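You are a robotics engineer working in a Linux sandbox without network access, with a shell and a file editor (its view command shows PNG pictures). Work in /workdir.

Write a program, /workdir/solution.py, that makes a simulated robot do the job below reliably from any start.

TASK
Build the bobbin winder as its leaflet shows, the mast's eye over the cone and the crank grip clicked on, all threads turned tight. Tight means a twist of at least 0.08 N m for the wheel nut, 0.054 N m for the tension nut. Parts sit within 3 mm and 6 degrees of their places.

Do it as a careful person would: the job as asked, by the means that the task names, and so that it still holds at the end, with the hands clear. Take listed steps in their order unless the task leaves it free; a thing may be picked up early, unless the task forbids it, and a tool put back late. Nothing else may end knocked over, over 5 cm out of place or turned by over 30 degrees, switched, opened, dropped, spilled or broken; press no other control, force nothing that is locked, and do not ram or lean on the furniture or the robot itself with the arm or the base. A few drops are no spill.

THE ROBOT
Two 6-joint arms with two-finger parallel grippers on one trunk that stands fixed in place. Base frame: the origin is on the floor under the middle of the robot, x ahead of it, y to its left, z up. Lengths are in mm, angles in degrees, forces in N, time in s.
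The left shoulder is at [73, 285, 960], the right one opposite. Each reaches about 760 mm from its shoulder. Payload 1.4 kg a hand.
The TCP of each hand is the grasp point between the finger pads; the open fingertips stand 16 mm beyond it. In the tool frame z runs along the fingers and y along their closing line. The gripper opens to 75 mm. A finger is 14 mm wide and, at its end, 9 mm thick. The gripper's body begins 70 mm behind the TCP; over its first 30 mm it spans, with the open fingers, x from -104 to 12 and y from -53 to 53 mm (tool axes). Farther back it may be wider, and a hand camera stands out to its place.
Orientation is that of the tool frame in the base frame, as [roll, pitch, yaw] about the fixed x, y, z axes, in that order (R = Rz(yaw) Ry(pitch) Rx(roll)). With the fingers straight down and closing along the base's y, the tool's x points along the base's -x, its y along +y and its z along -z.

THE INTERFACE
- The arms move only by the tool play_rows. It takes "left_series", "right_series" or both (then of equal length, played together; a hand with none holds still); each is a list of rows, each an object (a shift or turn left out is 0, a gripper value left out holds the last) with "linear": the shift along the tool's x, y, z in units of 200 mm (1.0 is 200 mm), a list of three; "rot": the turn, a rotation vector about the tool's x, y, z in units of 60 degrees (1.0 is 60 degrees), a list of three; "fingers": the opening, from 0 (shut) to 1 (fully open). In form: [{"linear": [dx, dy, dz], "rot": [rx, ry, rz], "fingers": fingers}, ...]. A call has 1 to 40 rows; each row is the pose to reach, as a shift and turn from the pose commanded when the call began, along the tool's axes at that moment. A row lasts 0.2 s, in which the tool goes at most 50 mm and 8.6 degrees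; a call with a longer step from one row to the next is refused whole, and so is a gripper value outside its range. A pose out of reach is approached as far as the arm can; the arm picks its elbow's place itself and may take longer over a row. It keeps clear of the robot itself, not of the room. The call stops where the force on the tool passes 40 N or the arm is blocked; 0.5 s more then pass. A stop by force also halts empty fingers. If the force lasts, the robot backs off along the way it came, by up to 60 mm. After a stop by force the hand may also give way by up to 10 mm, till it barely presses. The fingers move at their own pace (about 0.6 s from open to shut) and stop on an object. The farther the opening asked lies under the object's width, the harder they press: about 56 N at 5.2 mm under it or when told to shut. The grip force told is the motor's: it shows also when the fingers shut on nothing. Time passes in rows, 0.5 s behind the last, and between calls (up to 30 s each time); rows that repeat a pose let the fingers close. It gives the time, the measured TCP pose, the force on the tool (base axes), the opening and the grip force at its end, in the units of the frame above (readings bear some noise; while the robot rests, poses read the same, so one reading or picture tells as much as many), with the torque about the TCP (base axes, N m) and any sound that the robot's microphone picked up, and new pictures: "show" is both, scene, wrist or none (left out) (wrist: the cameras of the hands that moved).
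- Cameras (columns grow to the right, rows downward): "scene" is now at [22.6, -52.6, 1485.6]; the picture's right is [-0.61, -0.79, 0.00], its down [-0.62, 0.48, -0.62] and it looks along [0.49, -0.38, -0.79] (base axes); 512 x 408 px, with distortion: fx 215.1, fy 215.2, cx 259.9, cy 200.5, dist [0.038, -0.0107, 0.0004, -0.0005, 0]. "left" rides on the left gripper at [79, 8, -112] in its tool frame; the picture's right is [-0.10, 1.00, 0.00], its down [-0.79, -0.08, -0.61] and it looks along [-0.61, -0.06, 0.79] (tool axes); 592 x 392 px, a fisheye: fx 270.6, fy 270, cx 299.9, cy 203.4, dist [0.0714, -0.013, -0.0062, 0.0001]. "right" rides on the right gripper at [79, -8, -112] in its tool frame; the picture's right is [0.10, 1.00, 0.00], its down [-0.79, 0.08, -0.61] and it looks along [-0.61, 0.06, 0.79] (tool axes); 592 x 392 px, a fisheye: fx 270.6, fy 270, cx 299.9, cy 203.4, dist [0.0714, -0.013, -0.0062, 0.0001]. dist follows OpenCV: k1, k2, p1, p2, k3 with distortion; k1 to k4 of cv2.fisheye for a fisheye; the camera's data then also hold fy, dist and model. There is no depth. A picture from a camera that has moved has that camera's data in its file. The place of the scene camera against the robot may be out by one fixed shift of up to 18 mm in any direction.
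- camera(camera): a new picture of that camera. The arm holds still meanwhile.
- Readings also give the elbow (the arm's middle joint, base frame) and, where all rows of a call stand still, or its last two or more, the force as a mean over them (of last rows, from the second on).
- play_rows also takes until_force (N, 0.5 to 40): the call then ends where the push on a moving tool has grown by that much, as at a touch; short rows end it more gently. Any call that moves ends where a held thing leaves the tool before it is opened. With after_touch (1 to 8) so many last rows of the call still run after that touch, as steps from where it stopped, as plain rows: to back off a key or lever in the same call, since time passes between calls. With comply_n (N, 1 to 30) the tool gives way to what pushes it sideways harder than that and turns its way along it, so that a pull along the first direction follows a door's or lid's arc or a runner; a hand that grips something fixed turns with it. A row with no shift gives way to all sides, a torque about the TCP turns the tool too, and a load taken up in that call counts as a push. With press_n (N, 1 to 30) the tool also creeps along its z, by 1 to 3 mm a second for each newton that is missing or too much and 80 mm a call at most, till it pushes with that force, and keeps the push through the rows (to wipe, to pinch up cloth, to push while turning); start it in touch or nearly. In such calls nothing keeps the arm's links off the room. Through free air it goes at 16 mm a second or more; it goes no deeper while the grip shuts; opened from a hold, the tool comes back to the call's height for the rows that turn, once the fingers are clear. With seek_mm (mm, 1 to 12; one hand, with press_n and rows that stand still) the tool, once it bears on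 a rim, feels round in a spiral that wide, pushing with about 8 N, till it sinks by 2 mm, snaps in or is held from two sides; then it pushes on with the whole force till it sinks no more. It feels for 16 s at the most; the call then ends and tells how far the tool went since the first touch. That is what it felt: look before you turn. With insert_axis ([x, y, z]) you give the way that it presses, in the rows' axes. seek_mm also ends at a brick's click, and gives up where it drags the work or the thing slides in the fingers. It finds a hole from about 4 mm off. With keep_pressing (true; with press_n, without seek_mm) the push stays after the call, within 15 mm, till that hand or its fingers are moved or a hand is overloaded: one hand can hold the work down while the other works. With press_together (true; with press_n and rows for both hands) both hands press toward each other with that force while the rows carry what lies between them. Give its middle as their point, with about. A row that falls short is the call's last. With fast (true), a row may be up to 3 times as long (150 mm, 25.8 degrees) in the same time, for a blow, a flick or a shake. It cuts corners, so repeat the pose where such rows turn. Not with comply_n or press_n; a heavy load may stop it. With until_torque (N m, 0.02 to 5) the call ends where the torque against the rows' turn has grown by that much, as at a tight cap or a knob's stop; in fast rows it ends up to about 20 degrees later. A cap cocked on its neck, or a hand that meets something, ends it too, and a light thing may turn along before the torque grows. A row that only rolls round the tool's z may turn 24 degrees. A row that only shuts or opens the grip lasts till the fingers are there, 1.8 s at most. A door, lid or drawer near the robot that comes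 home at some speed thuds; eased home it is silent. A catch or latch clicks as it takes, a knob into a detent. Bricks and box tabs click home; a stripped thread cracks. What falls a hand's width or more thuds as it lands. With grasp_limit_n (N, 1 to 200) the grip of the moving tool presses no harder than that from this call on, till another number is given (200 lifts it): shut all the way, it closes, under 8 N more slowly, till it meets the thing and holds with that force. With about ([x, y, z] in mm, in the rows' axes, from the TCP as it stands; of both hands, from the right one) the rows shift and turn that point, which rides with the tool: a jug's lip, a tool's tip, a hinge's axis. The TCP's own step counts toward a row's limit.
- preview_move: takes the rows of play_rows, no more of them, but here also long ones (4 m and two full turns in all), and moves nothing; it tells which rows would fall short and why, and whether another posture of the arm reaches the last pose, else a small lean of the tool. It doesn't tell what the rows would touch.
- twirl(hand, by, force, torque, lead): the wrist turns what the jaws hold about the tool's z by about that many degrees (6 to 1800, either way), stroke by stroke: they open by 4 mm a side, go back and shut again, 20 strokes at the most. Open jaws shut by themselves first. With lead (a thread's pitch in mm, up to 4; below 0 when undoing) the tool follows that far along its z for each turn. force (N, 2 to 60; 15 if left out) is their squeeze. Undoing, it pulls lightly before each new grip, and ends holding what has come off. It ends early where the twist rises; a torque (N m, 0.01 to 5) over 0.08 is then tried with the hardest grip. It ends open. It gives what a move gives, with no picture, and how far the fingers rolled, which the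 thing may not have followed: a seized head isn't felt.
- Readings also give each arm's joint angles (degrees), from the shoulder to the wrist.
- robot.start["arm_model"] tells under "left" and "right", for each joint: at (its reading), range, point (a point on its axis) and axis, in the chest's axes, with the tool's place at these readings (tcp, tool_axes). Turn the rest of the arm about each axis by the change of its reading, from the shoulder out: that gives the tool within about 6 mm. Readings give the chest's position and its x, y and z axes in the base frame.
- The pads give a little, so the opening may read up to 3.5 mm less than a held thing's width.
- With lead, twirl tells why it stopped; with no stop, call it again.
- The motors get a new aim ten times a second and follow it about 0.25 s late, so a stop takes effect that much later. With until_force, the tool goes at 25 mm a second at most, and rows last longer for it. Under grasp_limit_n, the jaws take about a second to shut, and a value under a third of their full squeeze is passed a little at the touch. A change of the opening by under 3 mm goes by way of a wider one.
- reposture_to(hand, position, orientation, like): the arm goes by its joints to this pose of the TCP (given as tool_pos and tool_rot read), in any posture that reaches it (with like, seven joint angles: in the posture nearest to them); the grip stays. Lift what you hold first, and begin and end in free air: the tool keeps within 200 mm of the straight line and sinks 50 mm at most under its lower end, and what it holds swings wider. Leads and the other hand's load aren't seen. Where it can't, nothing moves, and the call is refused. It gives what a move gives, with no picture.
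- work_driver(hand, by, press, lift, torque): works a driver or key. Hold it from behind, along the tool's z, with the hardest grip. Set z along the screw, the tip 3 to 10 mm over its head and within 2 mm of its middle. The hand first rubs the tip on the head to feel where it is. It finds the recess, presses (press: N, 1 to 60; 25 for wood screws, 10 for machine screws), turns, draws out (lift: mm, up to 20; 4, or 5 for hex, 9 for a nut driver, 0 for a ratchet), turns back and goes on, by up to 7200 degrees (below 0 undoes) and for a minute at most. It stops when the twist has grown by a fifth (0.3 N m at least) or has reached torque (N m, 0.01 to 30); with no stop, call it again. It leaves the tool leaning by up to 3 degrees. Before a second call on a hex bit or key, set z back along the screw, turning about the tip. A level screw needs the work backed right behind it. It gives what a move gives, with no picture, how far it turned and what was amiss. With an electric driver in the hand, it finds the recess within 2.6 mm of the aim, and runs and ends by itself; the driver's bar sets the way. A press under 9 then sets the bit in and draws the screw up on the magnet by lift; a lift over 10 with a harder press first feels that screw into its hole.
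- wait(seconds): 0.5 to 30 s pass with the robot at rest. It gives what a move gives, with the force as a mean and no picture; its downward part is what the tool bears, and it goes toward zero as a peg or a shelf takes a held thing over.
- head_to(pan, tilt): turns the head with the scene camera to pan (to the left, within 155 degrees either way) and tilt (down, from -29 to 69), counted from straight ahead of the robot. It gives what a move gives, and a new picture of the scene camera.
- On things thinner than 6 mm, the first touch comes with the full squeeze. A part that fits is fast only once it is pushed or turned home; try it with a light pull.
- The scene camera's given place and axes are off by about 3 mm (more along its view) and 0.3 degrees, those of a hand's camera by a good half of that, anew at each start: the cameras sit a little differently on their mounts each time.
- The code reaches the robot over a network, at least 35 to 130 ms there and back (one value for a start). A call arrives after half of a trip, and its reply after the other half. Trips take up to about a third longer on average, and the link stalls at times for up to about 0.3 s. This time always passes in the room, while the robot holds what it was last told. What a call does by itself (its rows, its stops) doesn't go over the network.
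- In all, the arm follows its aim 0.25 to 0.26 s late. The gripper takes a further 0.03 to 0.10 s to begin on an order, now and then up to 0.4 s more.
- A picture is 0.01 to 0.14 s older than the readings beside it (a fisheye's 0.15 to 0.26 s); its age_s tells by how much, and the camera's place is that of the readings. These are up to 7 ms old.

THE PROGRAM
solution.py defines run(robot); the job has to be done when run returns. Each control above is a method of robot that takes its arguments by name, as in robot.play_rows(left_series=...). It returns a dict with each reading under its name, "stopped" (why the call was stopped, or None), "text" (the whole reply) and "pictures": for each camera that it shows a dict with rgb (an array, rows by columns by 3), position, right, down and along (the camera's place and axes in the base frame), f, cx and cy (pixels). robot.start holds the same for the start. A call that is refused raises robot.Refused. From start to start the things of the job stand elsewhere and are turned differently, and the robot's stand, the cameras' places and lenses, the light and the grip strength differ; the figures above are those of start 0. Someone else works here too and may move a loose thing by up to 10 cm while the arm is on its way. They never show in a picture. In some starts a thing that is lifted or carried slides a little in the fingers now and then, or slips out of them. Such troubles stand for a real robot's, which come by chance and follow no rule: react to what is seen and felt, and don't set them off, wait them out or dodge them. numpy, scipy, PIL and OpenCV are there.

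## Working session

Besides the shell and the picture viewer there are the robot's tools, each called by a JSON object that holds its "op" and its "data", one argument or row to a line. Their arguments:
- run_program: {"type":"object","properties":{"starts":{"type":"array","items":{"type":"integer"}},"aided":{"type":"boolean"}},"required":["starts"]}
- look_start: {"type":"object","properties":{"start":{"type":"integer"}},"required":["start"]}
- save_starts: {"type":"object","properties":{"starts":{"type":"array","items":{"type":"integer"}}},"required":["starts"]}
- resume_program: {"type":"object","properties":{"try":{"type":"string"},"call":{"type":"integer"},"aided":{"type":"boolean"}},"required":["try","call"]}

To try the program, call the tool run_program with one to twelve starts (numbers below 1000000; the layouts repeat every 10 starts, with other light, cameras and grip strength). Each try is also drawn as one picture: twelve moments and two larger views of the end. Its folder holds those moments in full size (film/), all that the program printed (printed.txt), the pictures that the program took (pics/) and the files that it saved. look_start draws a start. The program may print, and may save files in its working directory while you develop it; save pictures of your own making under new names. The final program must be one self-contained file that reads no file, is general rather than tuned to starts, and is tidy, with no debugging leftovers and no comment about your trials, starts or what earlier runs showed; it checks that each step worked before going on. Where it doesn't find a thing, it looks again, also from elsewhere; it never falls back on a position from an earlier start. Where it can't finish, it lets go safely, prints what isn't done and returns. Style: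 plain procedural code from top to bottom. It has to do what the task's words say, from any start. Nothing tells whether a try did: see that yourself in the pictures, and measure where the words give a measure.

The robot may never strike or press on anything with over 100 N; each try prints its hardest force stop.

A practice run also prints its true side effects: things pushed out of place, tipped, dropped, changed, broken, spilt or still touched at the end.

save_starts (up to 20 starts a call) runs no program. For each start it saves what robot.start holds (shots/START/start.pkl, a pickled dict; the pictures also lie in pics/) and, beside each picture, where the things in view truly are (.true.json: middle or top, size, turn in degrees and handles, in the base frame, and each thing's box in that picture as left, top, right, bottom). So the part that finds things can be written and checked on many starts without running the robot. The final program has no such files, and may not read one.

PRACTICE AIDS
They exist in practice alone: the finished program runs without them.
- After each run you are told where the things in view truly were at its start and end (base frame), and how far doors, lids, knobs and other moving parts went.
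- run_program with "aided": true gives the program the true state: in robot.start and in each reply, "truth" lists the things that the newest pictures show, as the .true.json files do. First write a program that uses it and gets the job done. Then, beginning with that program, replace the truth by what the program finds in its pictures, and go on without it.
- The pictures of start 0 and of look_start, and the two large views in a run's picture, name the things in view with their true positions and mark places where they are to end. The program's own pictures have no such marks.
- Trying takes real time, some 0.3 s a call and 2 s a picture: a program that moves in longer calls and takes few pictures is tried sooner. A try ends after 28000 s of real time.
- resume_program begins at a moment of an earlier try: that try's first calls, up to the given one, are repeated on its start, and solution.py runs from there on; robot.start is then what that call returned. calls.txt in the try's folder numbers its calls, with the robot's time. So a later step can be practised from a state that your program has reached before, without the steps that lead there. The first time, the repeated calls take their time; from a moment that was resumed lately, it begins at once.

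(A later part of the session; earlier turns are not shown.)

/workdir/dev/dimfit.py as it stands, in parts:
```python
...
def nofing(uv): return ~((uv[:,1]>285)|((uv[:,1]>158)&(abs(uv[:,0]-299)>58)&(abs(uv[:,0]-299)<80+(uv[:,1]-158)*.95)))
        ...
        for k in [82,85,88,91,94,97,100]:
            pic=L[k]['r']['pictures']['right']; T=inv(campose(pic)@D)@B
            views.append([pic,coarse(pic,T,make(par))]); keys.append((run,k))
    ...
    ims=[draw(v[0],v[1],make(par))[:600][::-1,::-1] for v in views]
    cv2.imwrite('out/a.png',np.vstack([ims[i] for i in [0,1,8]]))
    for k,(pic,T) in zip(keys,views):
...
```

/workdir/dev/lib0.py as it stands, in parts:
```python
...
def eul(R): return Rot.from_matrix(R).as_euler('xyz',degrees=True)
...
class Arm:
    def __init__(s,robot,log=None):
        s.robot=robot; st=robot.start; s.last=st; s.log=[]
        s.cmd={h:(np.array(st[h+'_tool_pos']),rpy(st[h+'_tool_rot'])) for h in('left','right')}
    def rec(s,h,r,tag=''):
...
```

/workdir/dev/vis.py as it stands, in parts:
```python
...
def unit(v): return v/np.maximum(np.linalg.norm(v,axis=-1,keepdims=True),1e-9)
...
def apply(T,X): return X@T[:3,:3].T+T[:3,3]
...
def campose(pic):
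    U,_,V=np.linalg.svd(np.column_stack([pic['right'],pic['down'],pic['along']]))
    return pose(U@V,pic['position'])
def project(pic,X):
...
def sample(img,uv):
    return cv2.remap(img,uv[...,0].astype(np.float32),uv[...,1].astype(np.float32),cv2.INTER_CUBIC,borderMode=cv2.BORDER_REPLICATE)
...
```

{"op": "run_program", "data": {
  "starts": [20,21,22,23,24,25,26,27,28,29],
  "aided": true
}}

```text
start 20: the program ran to its end; ended at 54 s after 22 calls; force stops 0; side effects: none; picture: runs/006_start20/film.png
truly, at the start (base frame, mm): winder base middle [572.0, -241.0, 772.0], turned -82.0 degrees; thrust washer middle [402.0, -104.0, 755.0], turned -80.0 degrees; drive wheel middle [468.0, -608.0, 753.0], turned 116.0 degrees; winder spindle middle [496.0, -476.0, 758.0], turned 66.0 degrees; rubber tyre middle [407.0, -299.0, 744.0], turned -126.0 degrees; plastic bobbin middle [342.0, -234.0, 746.0], turned -16.0 degrees; tension disc middle [412.0, -163.0, 755.0], turned -80.0 degrees; tension disc middle [422.0, -222.0, 755.0], turned -80.0 degrees; tension spring middle [383.0, -387.0, 748.0], turned 47.0 degrees; cone rod middle [589.0, -444.0, 788.0], turned -81.0 degrees; cone seat middle [356.0, -513.0, 754.0], turned 75.0 degrees; winding cone middle [280.0, -401.0, 788.0], turned 39.0 degrees; thread mast middle [524.0, -548.0, 748.0], turned 77.0 degrees; wheel nut middle [424.0, -436.0, 745.0], turned 25.0 degrees; crank grip middle [459.0, -349.0, 757.0], turned 119.0 degrees; tension nut middle [296.0, -256.0, 745.0], turned -93.0 degrees
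truly, at the end (base frame, mm): winder base middle [572.0, -241.0, 772.0], turned -82.0 degrees; thrust washer middle [402.0, -104.0, 755.0], turned -80.0 degrees; drive wheel middle [468.0, -608.0, 753.0], turned 116.0 degrees; winder spindle middle [496.0, -476.0, 758.0], turned 66.0 degrees; rubber tyre middle [407.0, -299.0, 744.0], turned -126.0 degrees; plastic bobbin middle [342.0, -234.0, 746.0], turned -16.0 degrees; tension disc middle [412.0, -163.0, 755.0], turned -80.0 degrees; tension disc middle [422.0, -222.0, 755.0], turned -80.0 degrees; tension spring middle [383.0, -387.0, 748.0], turned 47.0 degrees; cone rod middle [589.0, -444.0, 788.0], turned -81.0 degrees; cone seat middle [356.0, -513.0, 754.0], turned 75.0 degrees; winding cone middle [280.0, -401.0, 788.0], turned 39.0 degrees; thread mast middle [524.0, -548.0, 748.0], turned 77.0 degrees; wheel nut middle [424.0, -436.0, 745.0], turned 25.0 degrees; crank grip middle [459.0, -349.0, 757.0], turned 119.0 degrees; tension nut middle [296.0, -256.0, 745.0], turned -93.0 degrees
real 61.31378436088562

start 21: the program ran to its end; ended at 100 s after 41 calls; force stops 2, the hardest at 40 N; side effects: none; picture: runs/006_start21/film.png
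truly, at the start (base frame, mm): winder base middle [465.0, 166.0, 772.0], turned -33.0 degrees; thrust washer middle [266.0, 175.0, 755.0], turned -42.0 degrees; drive wheel middle [453.0, -85.0, 753.0], turned 125.0 degrees; winder spindle middle [250.0, 81.0, 758.0], turned 180.0 degrees; rubber tyre middle [396.0, 36.0, 744.0], turned -114.0 degrees; plastic bobbin middle [206.0, 208.0, 746.0], turned 58.0 degrees; tension disc middle [311.0, 135.0, 755.0], turned -42.0 degrees; tension disc middle [355.0, 95.0, 755.0], turned -42.0 degrees; tension spring middle [320.0, -62.0, 748.0], turned -120.0 degrees; cone rod middle [642.0, -20.0, 788.0], turned -44.0 degrees; cone seat middle [618.0, -129.0, 754.0], turned 120.0 degrees; winding cone middle [496.0, -254.0, 788.0], turned 149.0 degrees; thread mast middle [513.0, -150.0, 765.0], turned 40.0 degrees; wheel nut middle [368.0, -47.0, 745.0], turned 169.0 degrees; crank grip middle [211.0, 11.0, 757.0], turned -85.0 degrees; tension nut middle [292.0, -10.0, 745.0], turned 162.0 degrees
truly, at the end (base frame, mm): winder base middle [465.0, 166.0, 772.0], turned -33.0 degrees; thrust washer middle [266.0, 175.0, 755.0], turned -42.0 degrees; drive wheel middle [453.0, -85.0, 753.0], turned 125.0 degrees; winder spindle middle [250.0, 81.0, 758.0], turned 180.0 degrees; rubber tyre middle [396.0, 36.0, 744.0], turned -114.0 degrees; plastic bobbin middle [206.0, 208.0, 746.0], turned 58.0 degrees; tension disc middle [311.0, 135.0, 755.0], turned -42.0 degrees; tension disc middle [355.0, 95.0, 755.0], turned -42.0 degrees; tension spring middle [320.0, -62.0, 748.0], turned -120.0 degrees; cone rod middle [642.0, -20.0, 788.0], turned -44.0 degrees; cone seat middle [618.0, -129.0, 754.0], turned 120.0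 degrees; winding cone middle [496.0, -254.0, 788.0], turned 149.0 degrees; thread mast middle [513.0, -150.0, 765.0], turned 40.0 degrees; wheel nut middle [368.0, -47.0, 745.0], turned 169.0 degrees; crank grip middle [211.0, 11.0, 757.0], turned -85.0 degrees; tension nut middle [292.0, -10.0, 745.0], turned 162.0 degrees
real 120.94866824150085

start 22: the program ran to its end; ended at 106 s after 41 calls; force stops 0; side effects: none; picture: runs/006_start22/film.png
truly, at the start (base frame, mm): winder base middle [544.0, 168.0, 772.0], turned 141.0 degrees; thrust washer middle [368.0, 122.0, 755.0], turned -43.0 degrees; drive wheel middle [632.0, -73.0, 753.0], turned -133.0 degrees; winder spindle middle [456.0, -102.0, 758.0], turned -34.0 degrees; rubber tyre middle [388.0, -8.0, 744.0], turned -118.0 degrees; plastic bobbin middle [293.0, 42.0, 746.0], turned 127.0 degrees; tension disc middle [411.0, 81.0, 755.0], turned -43.0 degrees; tension disc middle [455.0, 39.0, 755.0], turned -43.0 degrees; tension spring middle [475.0, 104.0, 748.0], turned 170.0 degrees; cone rod middle [690.0, 64.0, 788.0], turned -41.0 degrees; cone seat middle [540.0, -34.0, 754.0], turned 119.0 degrees; winding cone middle [526.0, -196.0, 788.0], turned 33.0 degrees; thread mast middle [692.0, -200.0, 748.0], turned 101.0 degrees; wheel nut middle [445.0, -36.0, 745.0], turned -64.0 degrees; crank grip middle [335.0, 221.0, 757.0], turned 14.0 degrees; tension nut middle [658.0, -183.0, 745.0], turned -73.0 degrees
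truly, at the end (base frame, mm): winder base middle [544.0, 168.0, 772.0], turned 141.0 degrees; thrust washer middle [368.0, 122.0, 755.0], turned -43.0 degrees; drive wheel middle [632.0, -73.0, 753.0], turned -133.0 degrees; winder spindle middle [456.0, -102.0, 758.0], turned -34.0 degrees; rubber tyre middle [388.0, -8.0, 744.0], turned -118.0 degrees; plastic bobbin middle [293.0, 42.0, 746.0], turned 127.0 degrees; tension disc middle [411.0, 81.0, 755.0], turned -43.0 degrees; tension disc middle [455.0, 39.0, 755.0], turned -43.0 degrees; tension spring middle [475.0, 104.0, 748.0], turned 170.0 degrees; cone seat middle [540.0, -34.0, 754.0], turned 119.0 degrees; winding cone middle [526.0, -196.0, 788.0], turned 33.0 degrees; thread mast middle [692.0, -200.0, 748.0], turned 101.0 degrees; wheel nut middle [445.0, -36.0, 745.0], turned -64.0 degrees; crank grip middle [335.0, 221.0, 757.0], turned 14.0 degrees; tension nut middle [658.0, -183.0, 745.0], turned -73.0 degrees; strap ring middle [244.0, 364.0, 755.0], turned -45.0 degrees
real 129.86165571212769

start 23: the program ran to its end; ended at 103 s after 41 calls; force stops 0; side effects: none; picture: runs/006_start23/film.png
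truly, at the start (base frame, mm): winder base middle [487.0, -197.0, 772.0], turned -90.0 degrees; thrust washer middle [340.0, -14.0, 755.0], turned -81.0 degrees; drive wheel middle [343.0, -314.0, 753.0], turned -98.0 degrees; winder spindle middle [208.0, -16.0, 758.0], turned 98.0 degrees; rubber tyre middle [215.0, -149.0, 744.0], turned 131.0 degrees; plastic bobbin middle [262.0, -315.0, 746.0], turned 50.0 degrees; tension disc middle [349.0, -73.0, 755.0], turned -81.0 degrees; tension disc middle [358.0, -133.0, 755.0], turned -81.0 degrees; tension spring middle [247.0, -240.0, 748.0], turned 157.0 degrees; cone rod middle [490.0, -403.0, 788.0], turned -89.0 degrees; cone seat middle [313.0, -211.0, 754.0], turned 174.0 degrees; winding cone middle [288.0, -473.0, 788.0], turned 137.0 degrees; thread mast middle [428.0, -465.0, 748.0], turned -136.0 degrees; wheel nut middle [352.0, 73.0, 745.0], turned -74.0 degrees; crank grip middle [474.0, -4.0, 757.0], turned 34.0 degrees; tension nut middle [213.0, -345.0, 745.0], turned 145.0 degrees
truly, at the end (base frame, mm): winder base middle [487.0, -197.0, 772.0], turned -90.0 degrees; thrust washer middle [340.0, -14.0, 755.0], turned -81.0 degrees; drive wheel middle [343.0, -314.0, 753.0], turned -98.0 degrees; winder spindle middle [208.0, -16.0, 758.0], turned 98.0 degrees; rubber tyre middle [215.0, -149.0, 744.0], turned 131.0 degrees; plastic bobbin middle [262.0, -315.0, 746.0], turned 50.0 degrees; tension disc middle [349.0, -73.0, 755.0], turned -81.0 degrees; tension disc middle [358.0, -133.0, 755.0], turned -81.0 degrees; tension spring middle [247.0, -240.0, 748.0], turned 157.0 degrees; cone rod middle [490.0, -403.0, 788.0], turned -89.0 degrees; cone seat middle [313.0, -211.0, 754.0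], turned 174.0 degrees; winding cone middle [288.0, -473.0, 788.0], turned 137.0 degrees; thread mast middle [428.0, -465.0, 748.0], turned -136.0 degrees; wheel nut middle [352.0, 73.0, 745.0], turned -74.0 degrees; crank grip middle [474.0, -4.0, 757.0], turned 34.0 degrees; tension nut middle [213.0, -345.0, 745.0], turned 145.0 degrees
real 115.42128157615662

start 24: the program ran to its end; ended at 104 s after 41 calls; force stops 0; side effects: none; picture: runs/006_start24/film.png
truly, at the start (base frame, mm): winder base middle [552.0, 203.0, 772.0], turned -48.0 degrees; thrust washer middle [338.0, 206.0, 755.0], turned -45.0 degrees; drive wheel middle [575.0, -41.0, 753.0], turned 77.0 degrees; winder spindle middle [356.0, 59.0, 758.0], turned -127.0 degrees; rubber tyre middle [393.0, 295.0, 744.0], turned -150.0 degrees; plastic bobbin middle [313.0, 82.0, 746.0], turned 162.0 degrees; tension disc middle [380.0, 163.0, 755.0], turned -45.0 degrees; tension disc middle [423.0, 121.0, 755.0], turned -45.0 degrees; tension spring middle [551.0, -161.0, 748.0], turned -141.0 degrees; cone rod middle [681.0, 81.0, 788.0], turned -39.0 degrees; cone seat middle [497.0, 51.0, 754.0], turned 132.0 degrees; winding cone middle [619.0, -138.0, 788.0], turned 131.0 degrees; thread mast middle [664.0, -70.0, 749.0], turned 81.0 degrees; wheel nut middle [258.0, 188.0, 745.0], turned 70.0 degrees; crank grip middle [430.0, 194.0, 757.0], turned -174.0 degrees; tension nut middle [663.0, 16.0, 745.0], turned -163.0 degrees
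truly, at the end (base frame, mm): winder base middle [552.0, 203.0, 772.0], turned -48.0 degrees; thrust washer middle [338.0, 206.0, 755.0], turned -45.0 degrees; drive wheel middle [575.0, -41.0, 753.0], turned 77.0 degrees; winder spindle middle [356.0, 59.0, 758.0], turned -127.0 degrees; rubber tyre middle [393.0, 295.0, 744.0], turned -150.0 degrees; plastic bobbin middle [313.0, 82.0, 746.0], turned 162.0 degrees; tension disc middle [380.0, 163.0, 755.0], turned -45.0 degrees; tension disc middle [423.0, 121.0, 755.0], turned -45.0 degrees; tension spring middle [551.0, -161.0, 748.0], turned -141.0 degrees; cone rod middle [681.0, 81.0, 788.0], turned -39.0 degrees; cone seat middle [497.0, 51.0, 754.0], turned 132.0 degrees; winding cone middle [619.0, -138.0, 788.0], turned 131.0 degrees; thread mast middle [664.0, -70.0, 749.0], turned 81.0 degrees; wheel nut middle [258.0, 188.0, 745.0], turned 70.0 degrees; crank grip middle [430.0, 194.0, 757.0], turned -174.0 degrees; tension nut middle [663.0, 16.0, 745.0], turned -163.0 degrees
real 135.2998456954956

start 25: the program ran to its end; ended at 96 s after 41 calls; force stops 0; side effects: none; picture: runs/006_start25/film.png
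truly, at the start (base frame, mm): winder base middle [486.0, 178.0, 772.0], turned -45.0 degrees; thrust washer middle [280.0, 213.0, 755.0], turned -74.0 degrees; drive wheel middle [529.0, -59.0, 753.0], turned -41.0 degrees; winder spindle middle [549.0, 242.0, 758.0], turned -138.0 degrees; rubber tyre middle [686.0, -59.0, 744.0], turned -55.0 degrees; plastic bobbin middle [629.0, -114.0, 746.0], turned 37.0 degrees; tension disc middle [297.0, 156.0, 755.0], turned -74.0 degrees; tension disc middle [314.0, 98.0, 755.0], turned -74.0 degrees; tension spring middle [470.0, 10.0, 748.0], turned -104.0 degrees; cone rod middle [652.0, 85.0, 788.0], turned -30.0 degrees; cone seat middle [257.0, 35.0, 754.0], turned 22.0 degrees; winding cone middle [518.0, -224.0, 788.0], turned -180.0 degrees; thread mast middle [716.0, 6.0, 759.0], turned -5.0 degrees; wheel nut middle [377.0, 33.0, 745.0], turned 78.0 degrees; crank grip middle [333.0, -16.0, 757.0], turned -59.0 degrees; tension nut middle [506.0, 44.0, 745.0], turned -64.0 degrees
truly, at the end (base frame, mm): winder base middle [486.0, 178.0, 772.0], turned -45.0 degrees; thrust washer middle [280.0, 213.0, 755.0], turned -74.0 degrees; drive wheel middle [529.0, -59.0, 753.0], turned -41.0 degrees; winder spindle middle [549.0, 242.0, 758.0], turned -138.0 degrees; rubber tyre middle [686.0, -59.0, 744.0], turned -55.0 degrees; plastic bobbin middle [629.0, -114.0, 746.0], turned 37.0 degrees; tension disc middle [297.0, 156.0, 755.0], turned -74.0 degrees; tension disc middle [314.0, 98.0, 755.0], turned -74.0 degrees; tension spring middle [470.0, 10.0, 748.0], turned -104.0 degrees; cone seat middle [257.0, 35.0, 754.0], turned 22.0 degrees; winding cone middle [518.0, -224.0, 788.0], turned -180.0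 degrees; thread mast middle [716.0, 6.0, 759.0], turned -5.0 degrees; wheel nut middle [377.0, 33.0, 745.0], turned 78.0 degrees; crank grip middle [333.0, -16.0, 757.0], turned -59.0 degrees; tension nut middle [506.0, 44.0, 745.0], turned -64.0 degrees; leather washer middle [209.0, 470.0, 755.0], turned -45.0 degrees
real 113.78264713287354

start 26: the program ran to its end; ended at 91 s after 41 calls; force stops 0; side effects: none; picture: runs/006_start26/film.png
truly, at the start (base frame, mm): winder base middle [432.0, 217.0, 772.0], turned -50.0 degrees; thrust washer middle [252.0, 123.0, 755.0], turned -80.0 degrees; drive wheel middle [531.0, -44.0, 753.0], turned 117.0 degrees; winder spindle middle [371.0, -124.0, 758.0], turned -7.0 degrees; rubber tyre middle [249.0, 266.0, 744.0], turned -25.0 degrees; plastic bobbin middle [344.0, -71.0, 746.0], turned 146.0 degrees; tension disc middle [262.0, 64.0, 755.0], turned -80.0 degrees; tension disc middle [271.0, 5.0, 755.0], turned -80.0 degrees; tension spring middle [433.0, -165.0, 748.0], turned 29.0 degrees; cone rod middle [584.0, 90.0, 788.0], turned -46.0 degrees; cone seat middle [701.0, -28.0, 754.0], turned -160.0 degrees; winding cone middle [534.0, -212.0, 788.0], turned 8.0 degrees; thread mast middle [680.0, -105.0, 750.0], turned -49.0 degrees; wheel nut middle [438.0, 75.0, 745.0], turned -21.0 degrees; crank grip middle [366.0, 145.0, 757.0], turned 0.0 degrees; tension nut middle [411.0, -38.0, 745.0], turned -139.0 degrees
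truly, at the end (base frame, mm): winder base middle [432.0, 217.0, 772.0], turned -50.0 degrees; thrust washer middle [252.0, 123.0, 755.0], turned -80.0 degrees; drive wheel middle [531.0, -44.0, 753.0], turned 117.0 degrees; winder spindle middle [371.0, -124.0, 758.0], turned -7.0 degrees; rubber tyre middle [249.0, 266.0, 744.0], turned -25.0 degrees; plastic bobbin middle [344.0, -71.0, 746.0], turned 146.0 degrees; tension disc middle [262.0, 64.0, 755.0], turned -80.0 degrees; tension disc middle [271.0, 5.0, 755.0], turned -80.0 degrees; tension spring middle [433.0, -165.0, 748.0], turned 29.0 degrees; cone rod middle [584.0, 90.0, 788.0], turned -46.0 degrees; cone seat middle [701.0, -28.0, 754.0], turned -160.0 degrees; winding cone middle [534.0, -212.0, 788.0], turned 8.0 degrees; thread mast middle [680.0, -105.0, 750.0], turned -49.0 degrees; wheel nut middle [438.0, 75.0, 745.0], turned -21.0 degrees; crank grip middle [366.0, 145.0, 757.0], turned 0.0 degrees; tension nut middle [411.0, -38.0, 745.0], turned -139.0 degrees
real 116.91540455818176

start 27: the program ran to its end; ended at 53 s after 22 calls; force stops 0; side effects: none; picture: runs/006_start27/film.png
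truly, at the start (base frame, mm): winder base middle [522.0, -210.0, 772.0], turned 72.0 degrees; thrust washer middle [390.0, -170.0, 755.0], turned -90.0 degrees; drive wheel middle [421.0, -620.0, 753.0], turned -175.0 degrees; winder spindle middle [270.0, -196.0, 758.0], turned 98.0 degrees; rubber tyre middle [356.0, -527.0, 744.0], turned -84.0 degrees; plastic bobbin middle [364.0, -92.0, 746.0], turned 90.0 degrees; tension disc middle [390.0, -230.0, 755.0], turned -90.0 degrees; tension disc middle [390.0, -290.0, 755.0], turned -90.0 degrees; tension spring middle [507.0, -611.0, 748.0], turned 75.0 degrees; cone rod middle [577.0, -500.0, 788.0], turned -94.0 degrees; cone seat middle [365.0, -367.0, 754.0], turned -65.0 degrees; winding cone middle [504.0, -404.0, 788.0], turned -48.0 degrees; thread mast middle [366.0, -508.0, 748.0], turned -156.0 degrees; wheel nut middle [318.0, -102.0, 745.0], turned -124.0 degrees; crank grip middle [329.0, -197.0, 757.0], turned 177.0 degrees; tension nut middle [440.0, -412.0, 745.0], turned 163.0 degrees
truly, at the end (base frame, mm): winder base middle [522.0, -210.0, 772.0], turned 72.0 degrees; thrust washer middle [390.0, -170.0, 755.0], turned -90.0 degrees; drive wheel middle [421.0, -620.0, 753.0], turned -175.0 degrees; winder spindle middle [270.0, -196.0, 758.0], turned 98.0 degrees; rubber tyre middle [356.0, -527.0, 744.0], turned -84.0 degrees; plastic bobbin middle [364.0, -92.0, 746.0], turned 90.0 degrees; tension disc middle [390.0, -230.0, 755.0], turned -90.0 degrees; tension disc middle [390.0, -290.0, 755.0], turned -90.0 degrees; tension spring middle [507.0, -611.0, 748.0], turned 75.0 degrees; cone rod middle [577.0, -500.0, 788.0], turned -94.0 degrees; cone seat middle [365.0, -367.0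, 754.0], turned -65.0 degrees; winding cone middle [504.0, -404.0, 788.0], turned -48.0 degrees; thread mast middle [366.0, -508.0, 748.0], turned -156.0 degrees; wheel nut middle [318.0, -102.0, 745.0], turned -124.0 degrees; crank grip middle [329.0, -197.0, 757.0], turned 177.0 degrees; tension nut middle [440.0, -412.0, 745.0], turned 163.0 degrees
real 65.57958817481995

start 28: the program ran to its end; ended at 106 s after 41 calls; force stops 0; side effects: none; picture: runs/006_start28/film.png
truly, at the start (base frame, mm): winder base middle [523.0, 52.0, 772.0], turned -35.0 degrees; thrust washer middle [325.0, 85.0, 755.0], turned -45.0 degrees; drive wheel middle [540.0, -182.0, 753.0], turned -48.0 degrees; winder spindle middle [264.0, 121.0, 758.0], turned 173.0 degrees; rubber tyre middle [302.0, -31.0, 744.0], turned 124.0 degrees; plastic bobbin middle [523.0, -289.0, 746.0], turned -155.0 degrees; tension disc middle [368.0, 42.0, 755.0], turned -45.0 degrees; tension disc middle [410.0, 0.0, 755.0], turned -45.0 degrees; tension spring middle [347.0, -106.0, 748.0], turned -52.0 degrees; cone rod middle [696.0, -54.0, 788.0], turned -59.0 degrees; cone seat middle [426.0, 216.0, 754.0], turned 157.0 degrees; winding cone middle [583.0, -265.0, 788.0], turned -67.0 degrees; thread mast middle [655.0, -100.0, 764.0], turned 22.0 degrees; wheel nut middle [393.0, -123.0, 745.0], turned -121.0 degrees; crank grip middle [472.0, -73.0, 757.0], turned 88.0 degrees; tension nut middle [291.0, 176.0, 745.0], turned 112.0 degrees
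truly, at the end (base frame, mm): winder base middle [523.0, 52.0, 772.0], turned -35.0 degrees; thrust washer middle [325.0, 85.0, 755.0], turned -45.0 degrees; drive wheel middle [540.0, -182.0, 753.0], turned -48.0 degrees; winder spindle middle [264.0, 121.0, 758.0], turned 173.0 degrees; rubber tyre middle [302.0, -31.0, 744.0], turned 124.0 degrees; plastic bobbin middle [523.0, -289.0, 746.0], turned -155.0 degrees; tension disc middle [368.0, 42.0, 755.0], turned -45.0 degrees; tension disc middle [410.0, 0.0, 755.0], turned -45.0 degrees; tension spring middle [347.0, -106.0, 748.0], turned -52.0 degrees; cone rod middle [696.0, -54.0, 788.0], turned -59.0 degrees; cone seat middle [426.0, 216.0, 754.0], turned 157.0 degrees; winding cone middle [583.0, -265.0, 788.0], turned -67.0 degrees; thread mast middle [655.0, -100.0, 764.0], turned 22.0 degrees; wheel nut middle [393.0, -123.0, 745.0], turned -121.0 degrees; crank grip middle [472.0, -73.0, 757.0], turned 88.0 degrees; tension nut middle [291.0, 176.0, 745.0], turned 112.0 degrees
real 119.71636319160461

start 29: the program ran to its end; ended at 107 s after 41 calls; force stops 1, the hardest at 40 N; side effects: none; picture: runs/006_start29/film.png
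truly, at the start (base frame, mm): winder base middle [563.0, 168.0, 772.0], turned 135.0 degrees; thrust washer middle [337.0, 119.0, 755.0], turned -36.0 degrees; drive wheel middle [642.0, -179.0, 753.0], turned -144.0 degrees; winder spindle middle [519.0, 50.0, 758.0], turned -122.0 degrees; rubber tyre middle [389.0, 216.0, 744.0], turned -160.0 degrees; plastic bobbin middle [544.0, -93.0, 746.0], turned -173.0 degrees; tension disc middle [385.0, 84.0, 755.0], turned -36.0 degrees; tension disc middle [434.0, 48.0, 755.0], turned -36.0 degrees; cone rod middle [663.0, 25.0, 789.0], turned -50.0 degrees; cone seat middle [487.0, -10.0, 754.0], turned 117.0 degrees; winding cone middle [489.0, -120.0, 788.0], turned 81.0 degrees; thread mast middle [734.0, -23.0, 765.0], turned 39.0 degrees; wheel nut middle [424.0, 150.0, 745.0], turned -14.0 degrees; crank grip middle [274.0, 219.0, 757.0], turned -55.0 degrees; tension nut middle [325.0, 12.0, 745.0], turned -144.0 degrees; ring saddle middle [233.0, 297.0, 757.0], turned -45.0 degrees
truly, at the end (base frame, mm): winder base middle [563.0, 168.0, 772.0], turned 135.0 degrees; thrust washer middle [337.0, 119.0, 755.0], turned -36.0 degrees; drive wheel middle [642.0, -179.0, 753.0], turned -144.0 degrees; winder spindle middle [519.0, 50.0, 758.0], turned -122.0 degrees; rubber tyre middle [389.0, 216.0, 744.0], turned -160.0 degrees; plastic bobbin middle [544.0, -93.0, 746.0], turned -173.0 degrees; tension disc middle [385.0, 84.0, 755.0], turned -36.0 degrees; tension disc middle [434.0, 48.0, 755.0], turned -36.0 degrees; tension spring middle [612.0, -29.0, 748.0], turned -113.0 degrees; cone rod middle [663.0, 25.0, 789.0], turned -50.0 degrees; cone seat middle [487.0, -10.0, 754.0], turned 117.0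 degrees; winding cone middle [489.0, -120.0, 788.0], turned 81.0 degrees; thread mast middle [734.0, -23.0, 765.0], turned 39.0 degrees; wheel nut middle [424.0, 150.0, 745.0], turned -14.0 degrees; crank grip middle [274.0, 219.0, 757.0], turned -55.0 degrees; tension nut middle [325.0, 12.0, 745.0], turned -144.0 degrees
real 133.49288964271545
```

```bash
cd /workdir; ls runs
```

```text
002_start1
003_start0
004_start0
005_start0
005_start10
006_start20
006_start21
006_start22
006_start23
006_start24
006_start25
006_start26
006_start27
006_start28
006_start29
```

```bash
cd /workdir; grep -h STOP runs/006*/printed.txt; cat > dev/maps.py <<'E'
import sys; sys.path.insert(0,'dev')
from lib0 import *; from vis import *
ims=[]
for s in range(20,30):
    L=pickle.load(open(f'runs/006_start{s}/log.pkl','rb'))
    pic=[l for l in L if l['tag']=='scene'][0]['r']['pictures']['scene']
    sc=.56; X,Y=np.meshgrid(1000-np.arange(0,1000,1/sc),500-np.arange(0,1250,1/sc),indexing='ij')
    uv=project(pic,apply(inv(campose(pic)),np.stack([X,Y,X*0+745],-1))); im=sample(pic['rgb'],uv)[...,::-1].copy()
    for y in(300,-300):
        for r in (490,620): cv2.circle(im,(int((500-y)*sc),int(940*sc)),int(r*sc),(0,255,0) if r<500 else (0,0,255),1)
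    cv2.putText(im,str(s),(3,20),0,.7,(0,255,255),2); ims.append(im[40:-50,20:-40])
    for l in L:
        if l['r']['stopped']: print(s,l['h'],l['tag'],l['cmd'][0],eul(l['cmd'][1]),l['r'][l['h']+'_tool_pos'])
ims+=[ims[0]*0]*2
cv2.imwrite('out/a.png',np.vstack([np.hstack(ims[i:i+3]) for i in (0,3,6,9)]))
E
python3 dev/maps.py
```

```text
21 right sync [ 182.13 -445.55  990.  ] [180.   0. 130.] [303.2, -358.2, 984.5]
21 right sync [ 182.13 -445.55  990.  ] [180.   0. 130.] [394.3, -284.9, 966.2]
24 right sync [ 182.13 -445.55  990.  ] [180.   0. 130.] [276.0, -379.2, 986.6]
24 right sync [ 182.13 -445.55  990.  ] [180.   0. 130.] [242.4, -412.7, 980.6]
25 right sync [ 182.13 -445.55  990.  ] [180.   0. 130.] [275.0, -391.6, 989.5]
26 right sync [ 182.13 -445.55  990.  ] [180.   0. 130.] [298.6, -355.9, 985.3]
29 right sync [ 182.13 -445.55  990.  ] [180.   0. 130.] [372.3, -394.9, 994.4]
```

View /workdir/out/a.png

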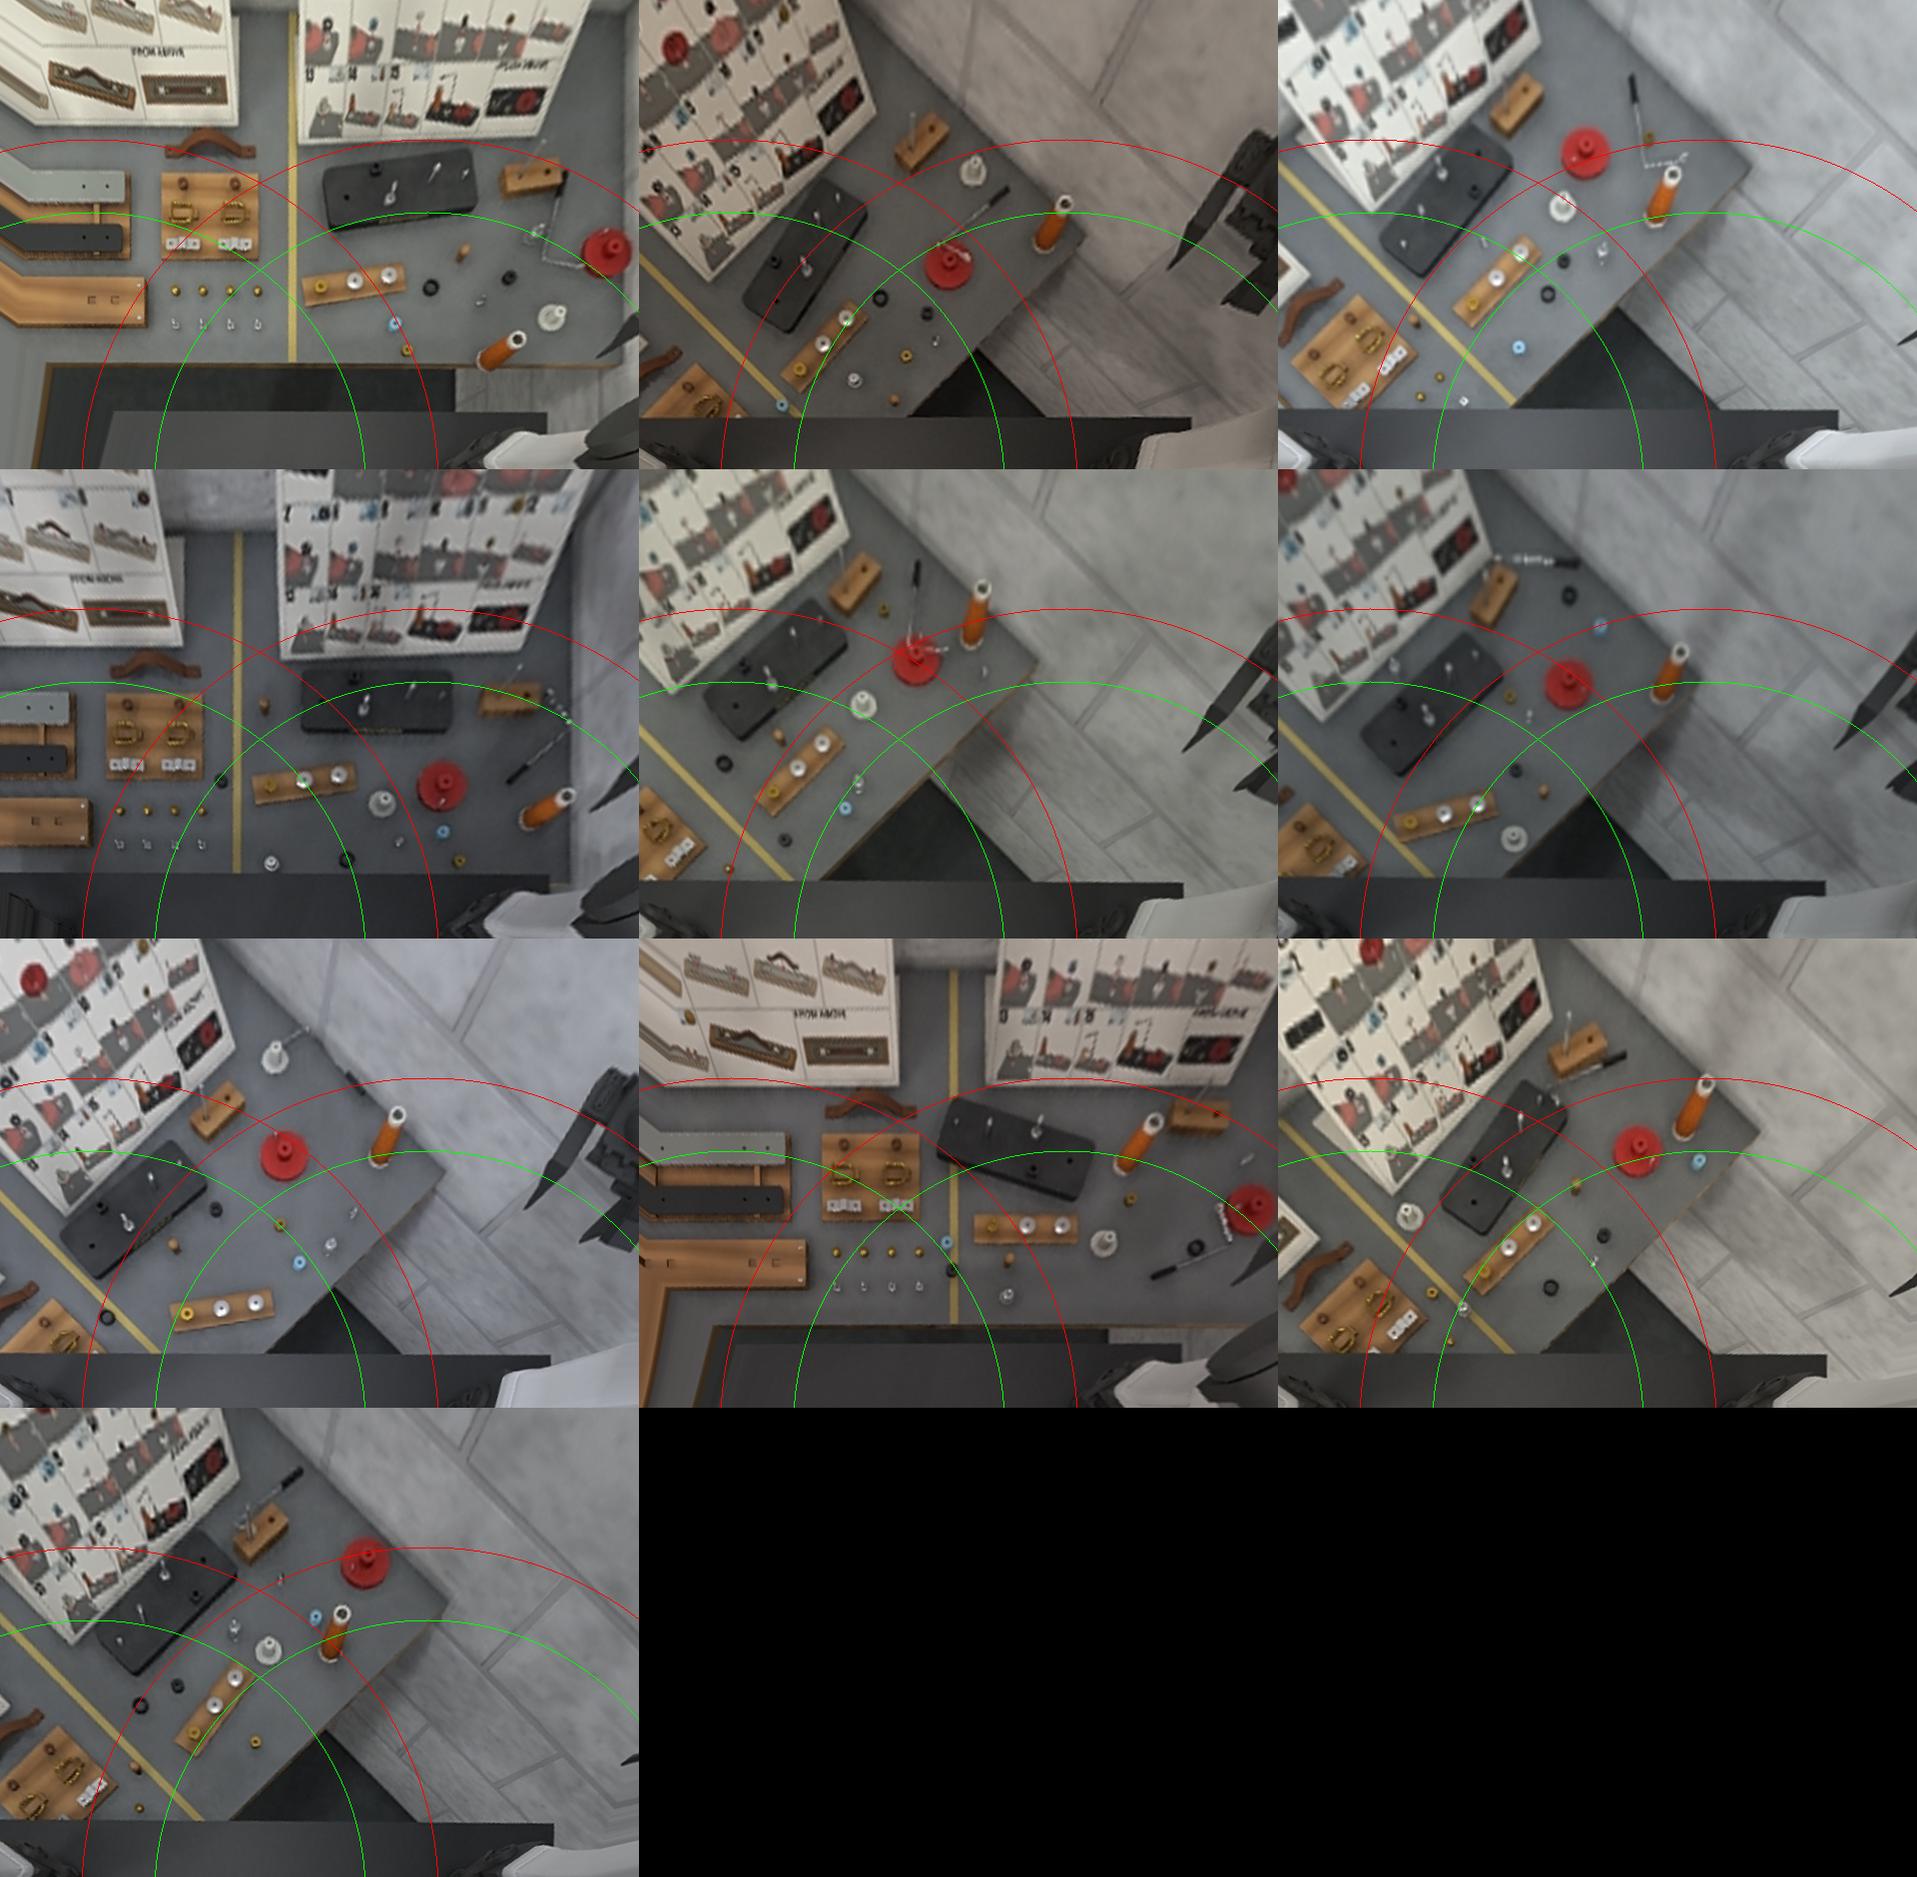

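```bash
cd /workdir; cat > dev/masts.py <<'E'
import sys; sys.path.insert(0,'dev')
from lib0 import *; from vis import *
ims=[]
for s in range(20,30):
    L=pickle.load(open(f'runs/006_start{s}/log.pkl','rb'))
    for l in L:
        if l['r']['stopped']: print(s,l['r']['stopped'],l['r']['right_wrist_force'])
    m=[t for l in L for t in l['r'].get('truth',[]) if t['name']=='thread mast'][0]; c=np.array(m['centre'])
    best=[]
    for l in L:
        if l['tag'] in('scan','cal'):
            pic=l['r']['pictures'][l['h']]; X=apply(inv(campose(pic)),c+np.array([[0,0,0],[50,0,0],[-50,0,0],[0,50,0],[0,-50,0]])); uv=project(pic,X)
            from dimfit import nofing
            sc=np.linalg.norm(X[0])+100*np.sum(~(nofing(uv)&(np.hypot(*(uv-[300,200]).T)<280)&(uv[:,1]>5)))
            best.append((sc,pic,X[0]))
    best.sort(key=lambda b:b[0])
    for sc,pic,X in best[:2]:
        C=campose(pic); z=unit(c-C[:3,3]); x=unit(np.cross(z,[0,0,1.])); y=np.cross(z,x); d=np.linalg.norm(X)
        u,v=np.meshgrid(np.linspace(-125,125,450),np.linspace(-100,100,360)); P=c+u[...,None]*x+v[...,None]*y
        im=sample(pic['rgb'],project(pic,apply(inv(C),P)))[...,::-1].copy(); im=(255*(im/255.)**.75).astype(np.uint8)
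        cv2.putText(im,f'{s} d={d:.0f}',(3,20),0,.7,(0,255,255),2); ims.append(im)
cv2.imwrite('out/a.png',np.vstack([np.hstack(ims[i:i+4]) for i in range(0,20,4)]))
E
python3 dev/masts.py
```

```text
21 stopped (right hand): the force on the tool passed its limit at 40 N (the readings are from after the stop); the commanded pose is now the measured one [-0.7, 0.2, 0.4]
21 stopped (right hand): the force on the tool passed its limit at 40 N (the readings are from after the stop); the commanded pose is now the measured one [-0.5, 0.6, -1.0]
24 stopped (right hand): the arm was blocked; the commanded pose is now the measured one [-0.3, 0.4, -0.2]
24 stopped (right hand): the arm was blocked; the commanded pose is now the measured one [0.7, -0.1, 0.2]
25 stopped (right hand): the arm was blocked; the commanded pose is now the measured one [0.7, 0.0, 0.7]
26 stopped (right hand): the arm was blocked; the commanded pose is now the measured one [0.2, 0.6, 0.3]
29 stopped (right hand): the force on the tool passed its limit at 40 N (the readings are from after the stop); the commanded pose is now the measured one [-4.1, 0.0, -1.9]
```

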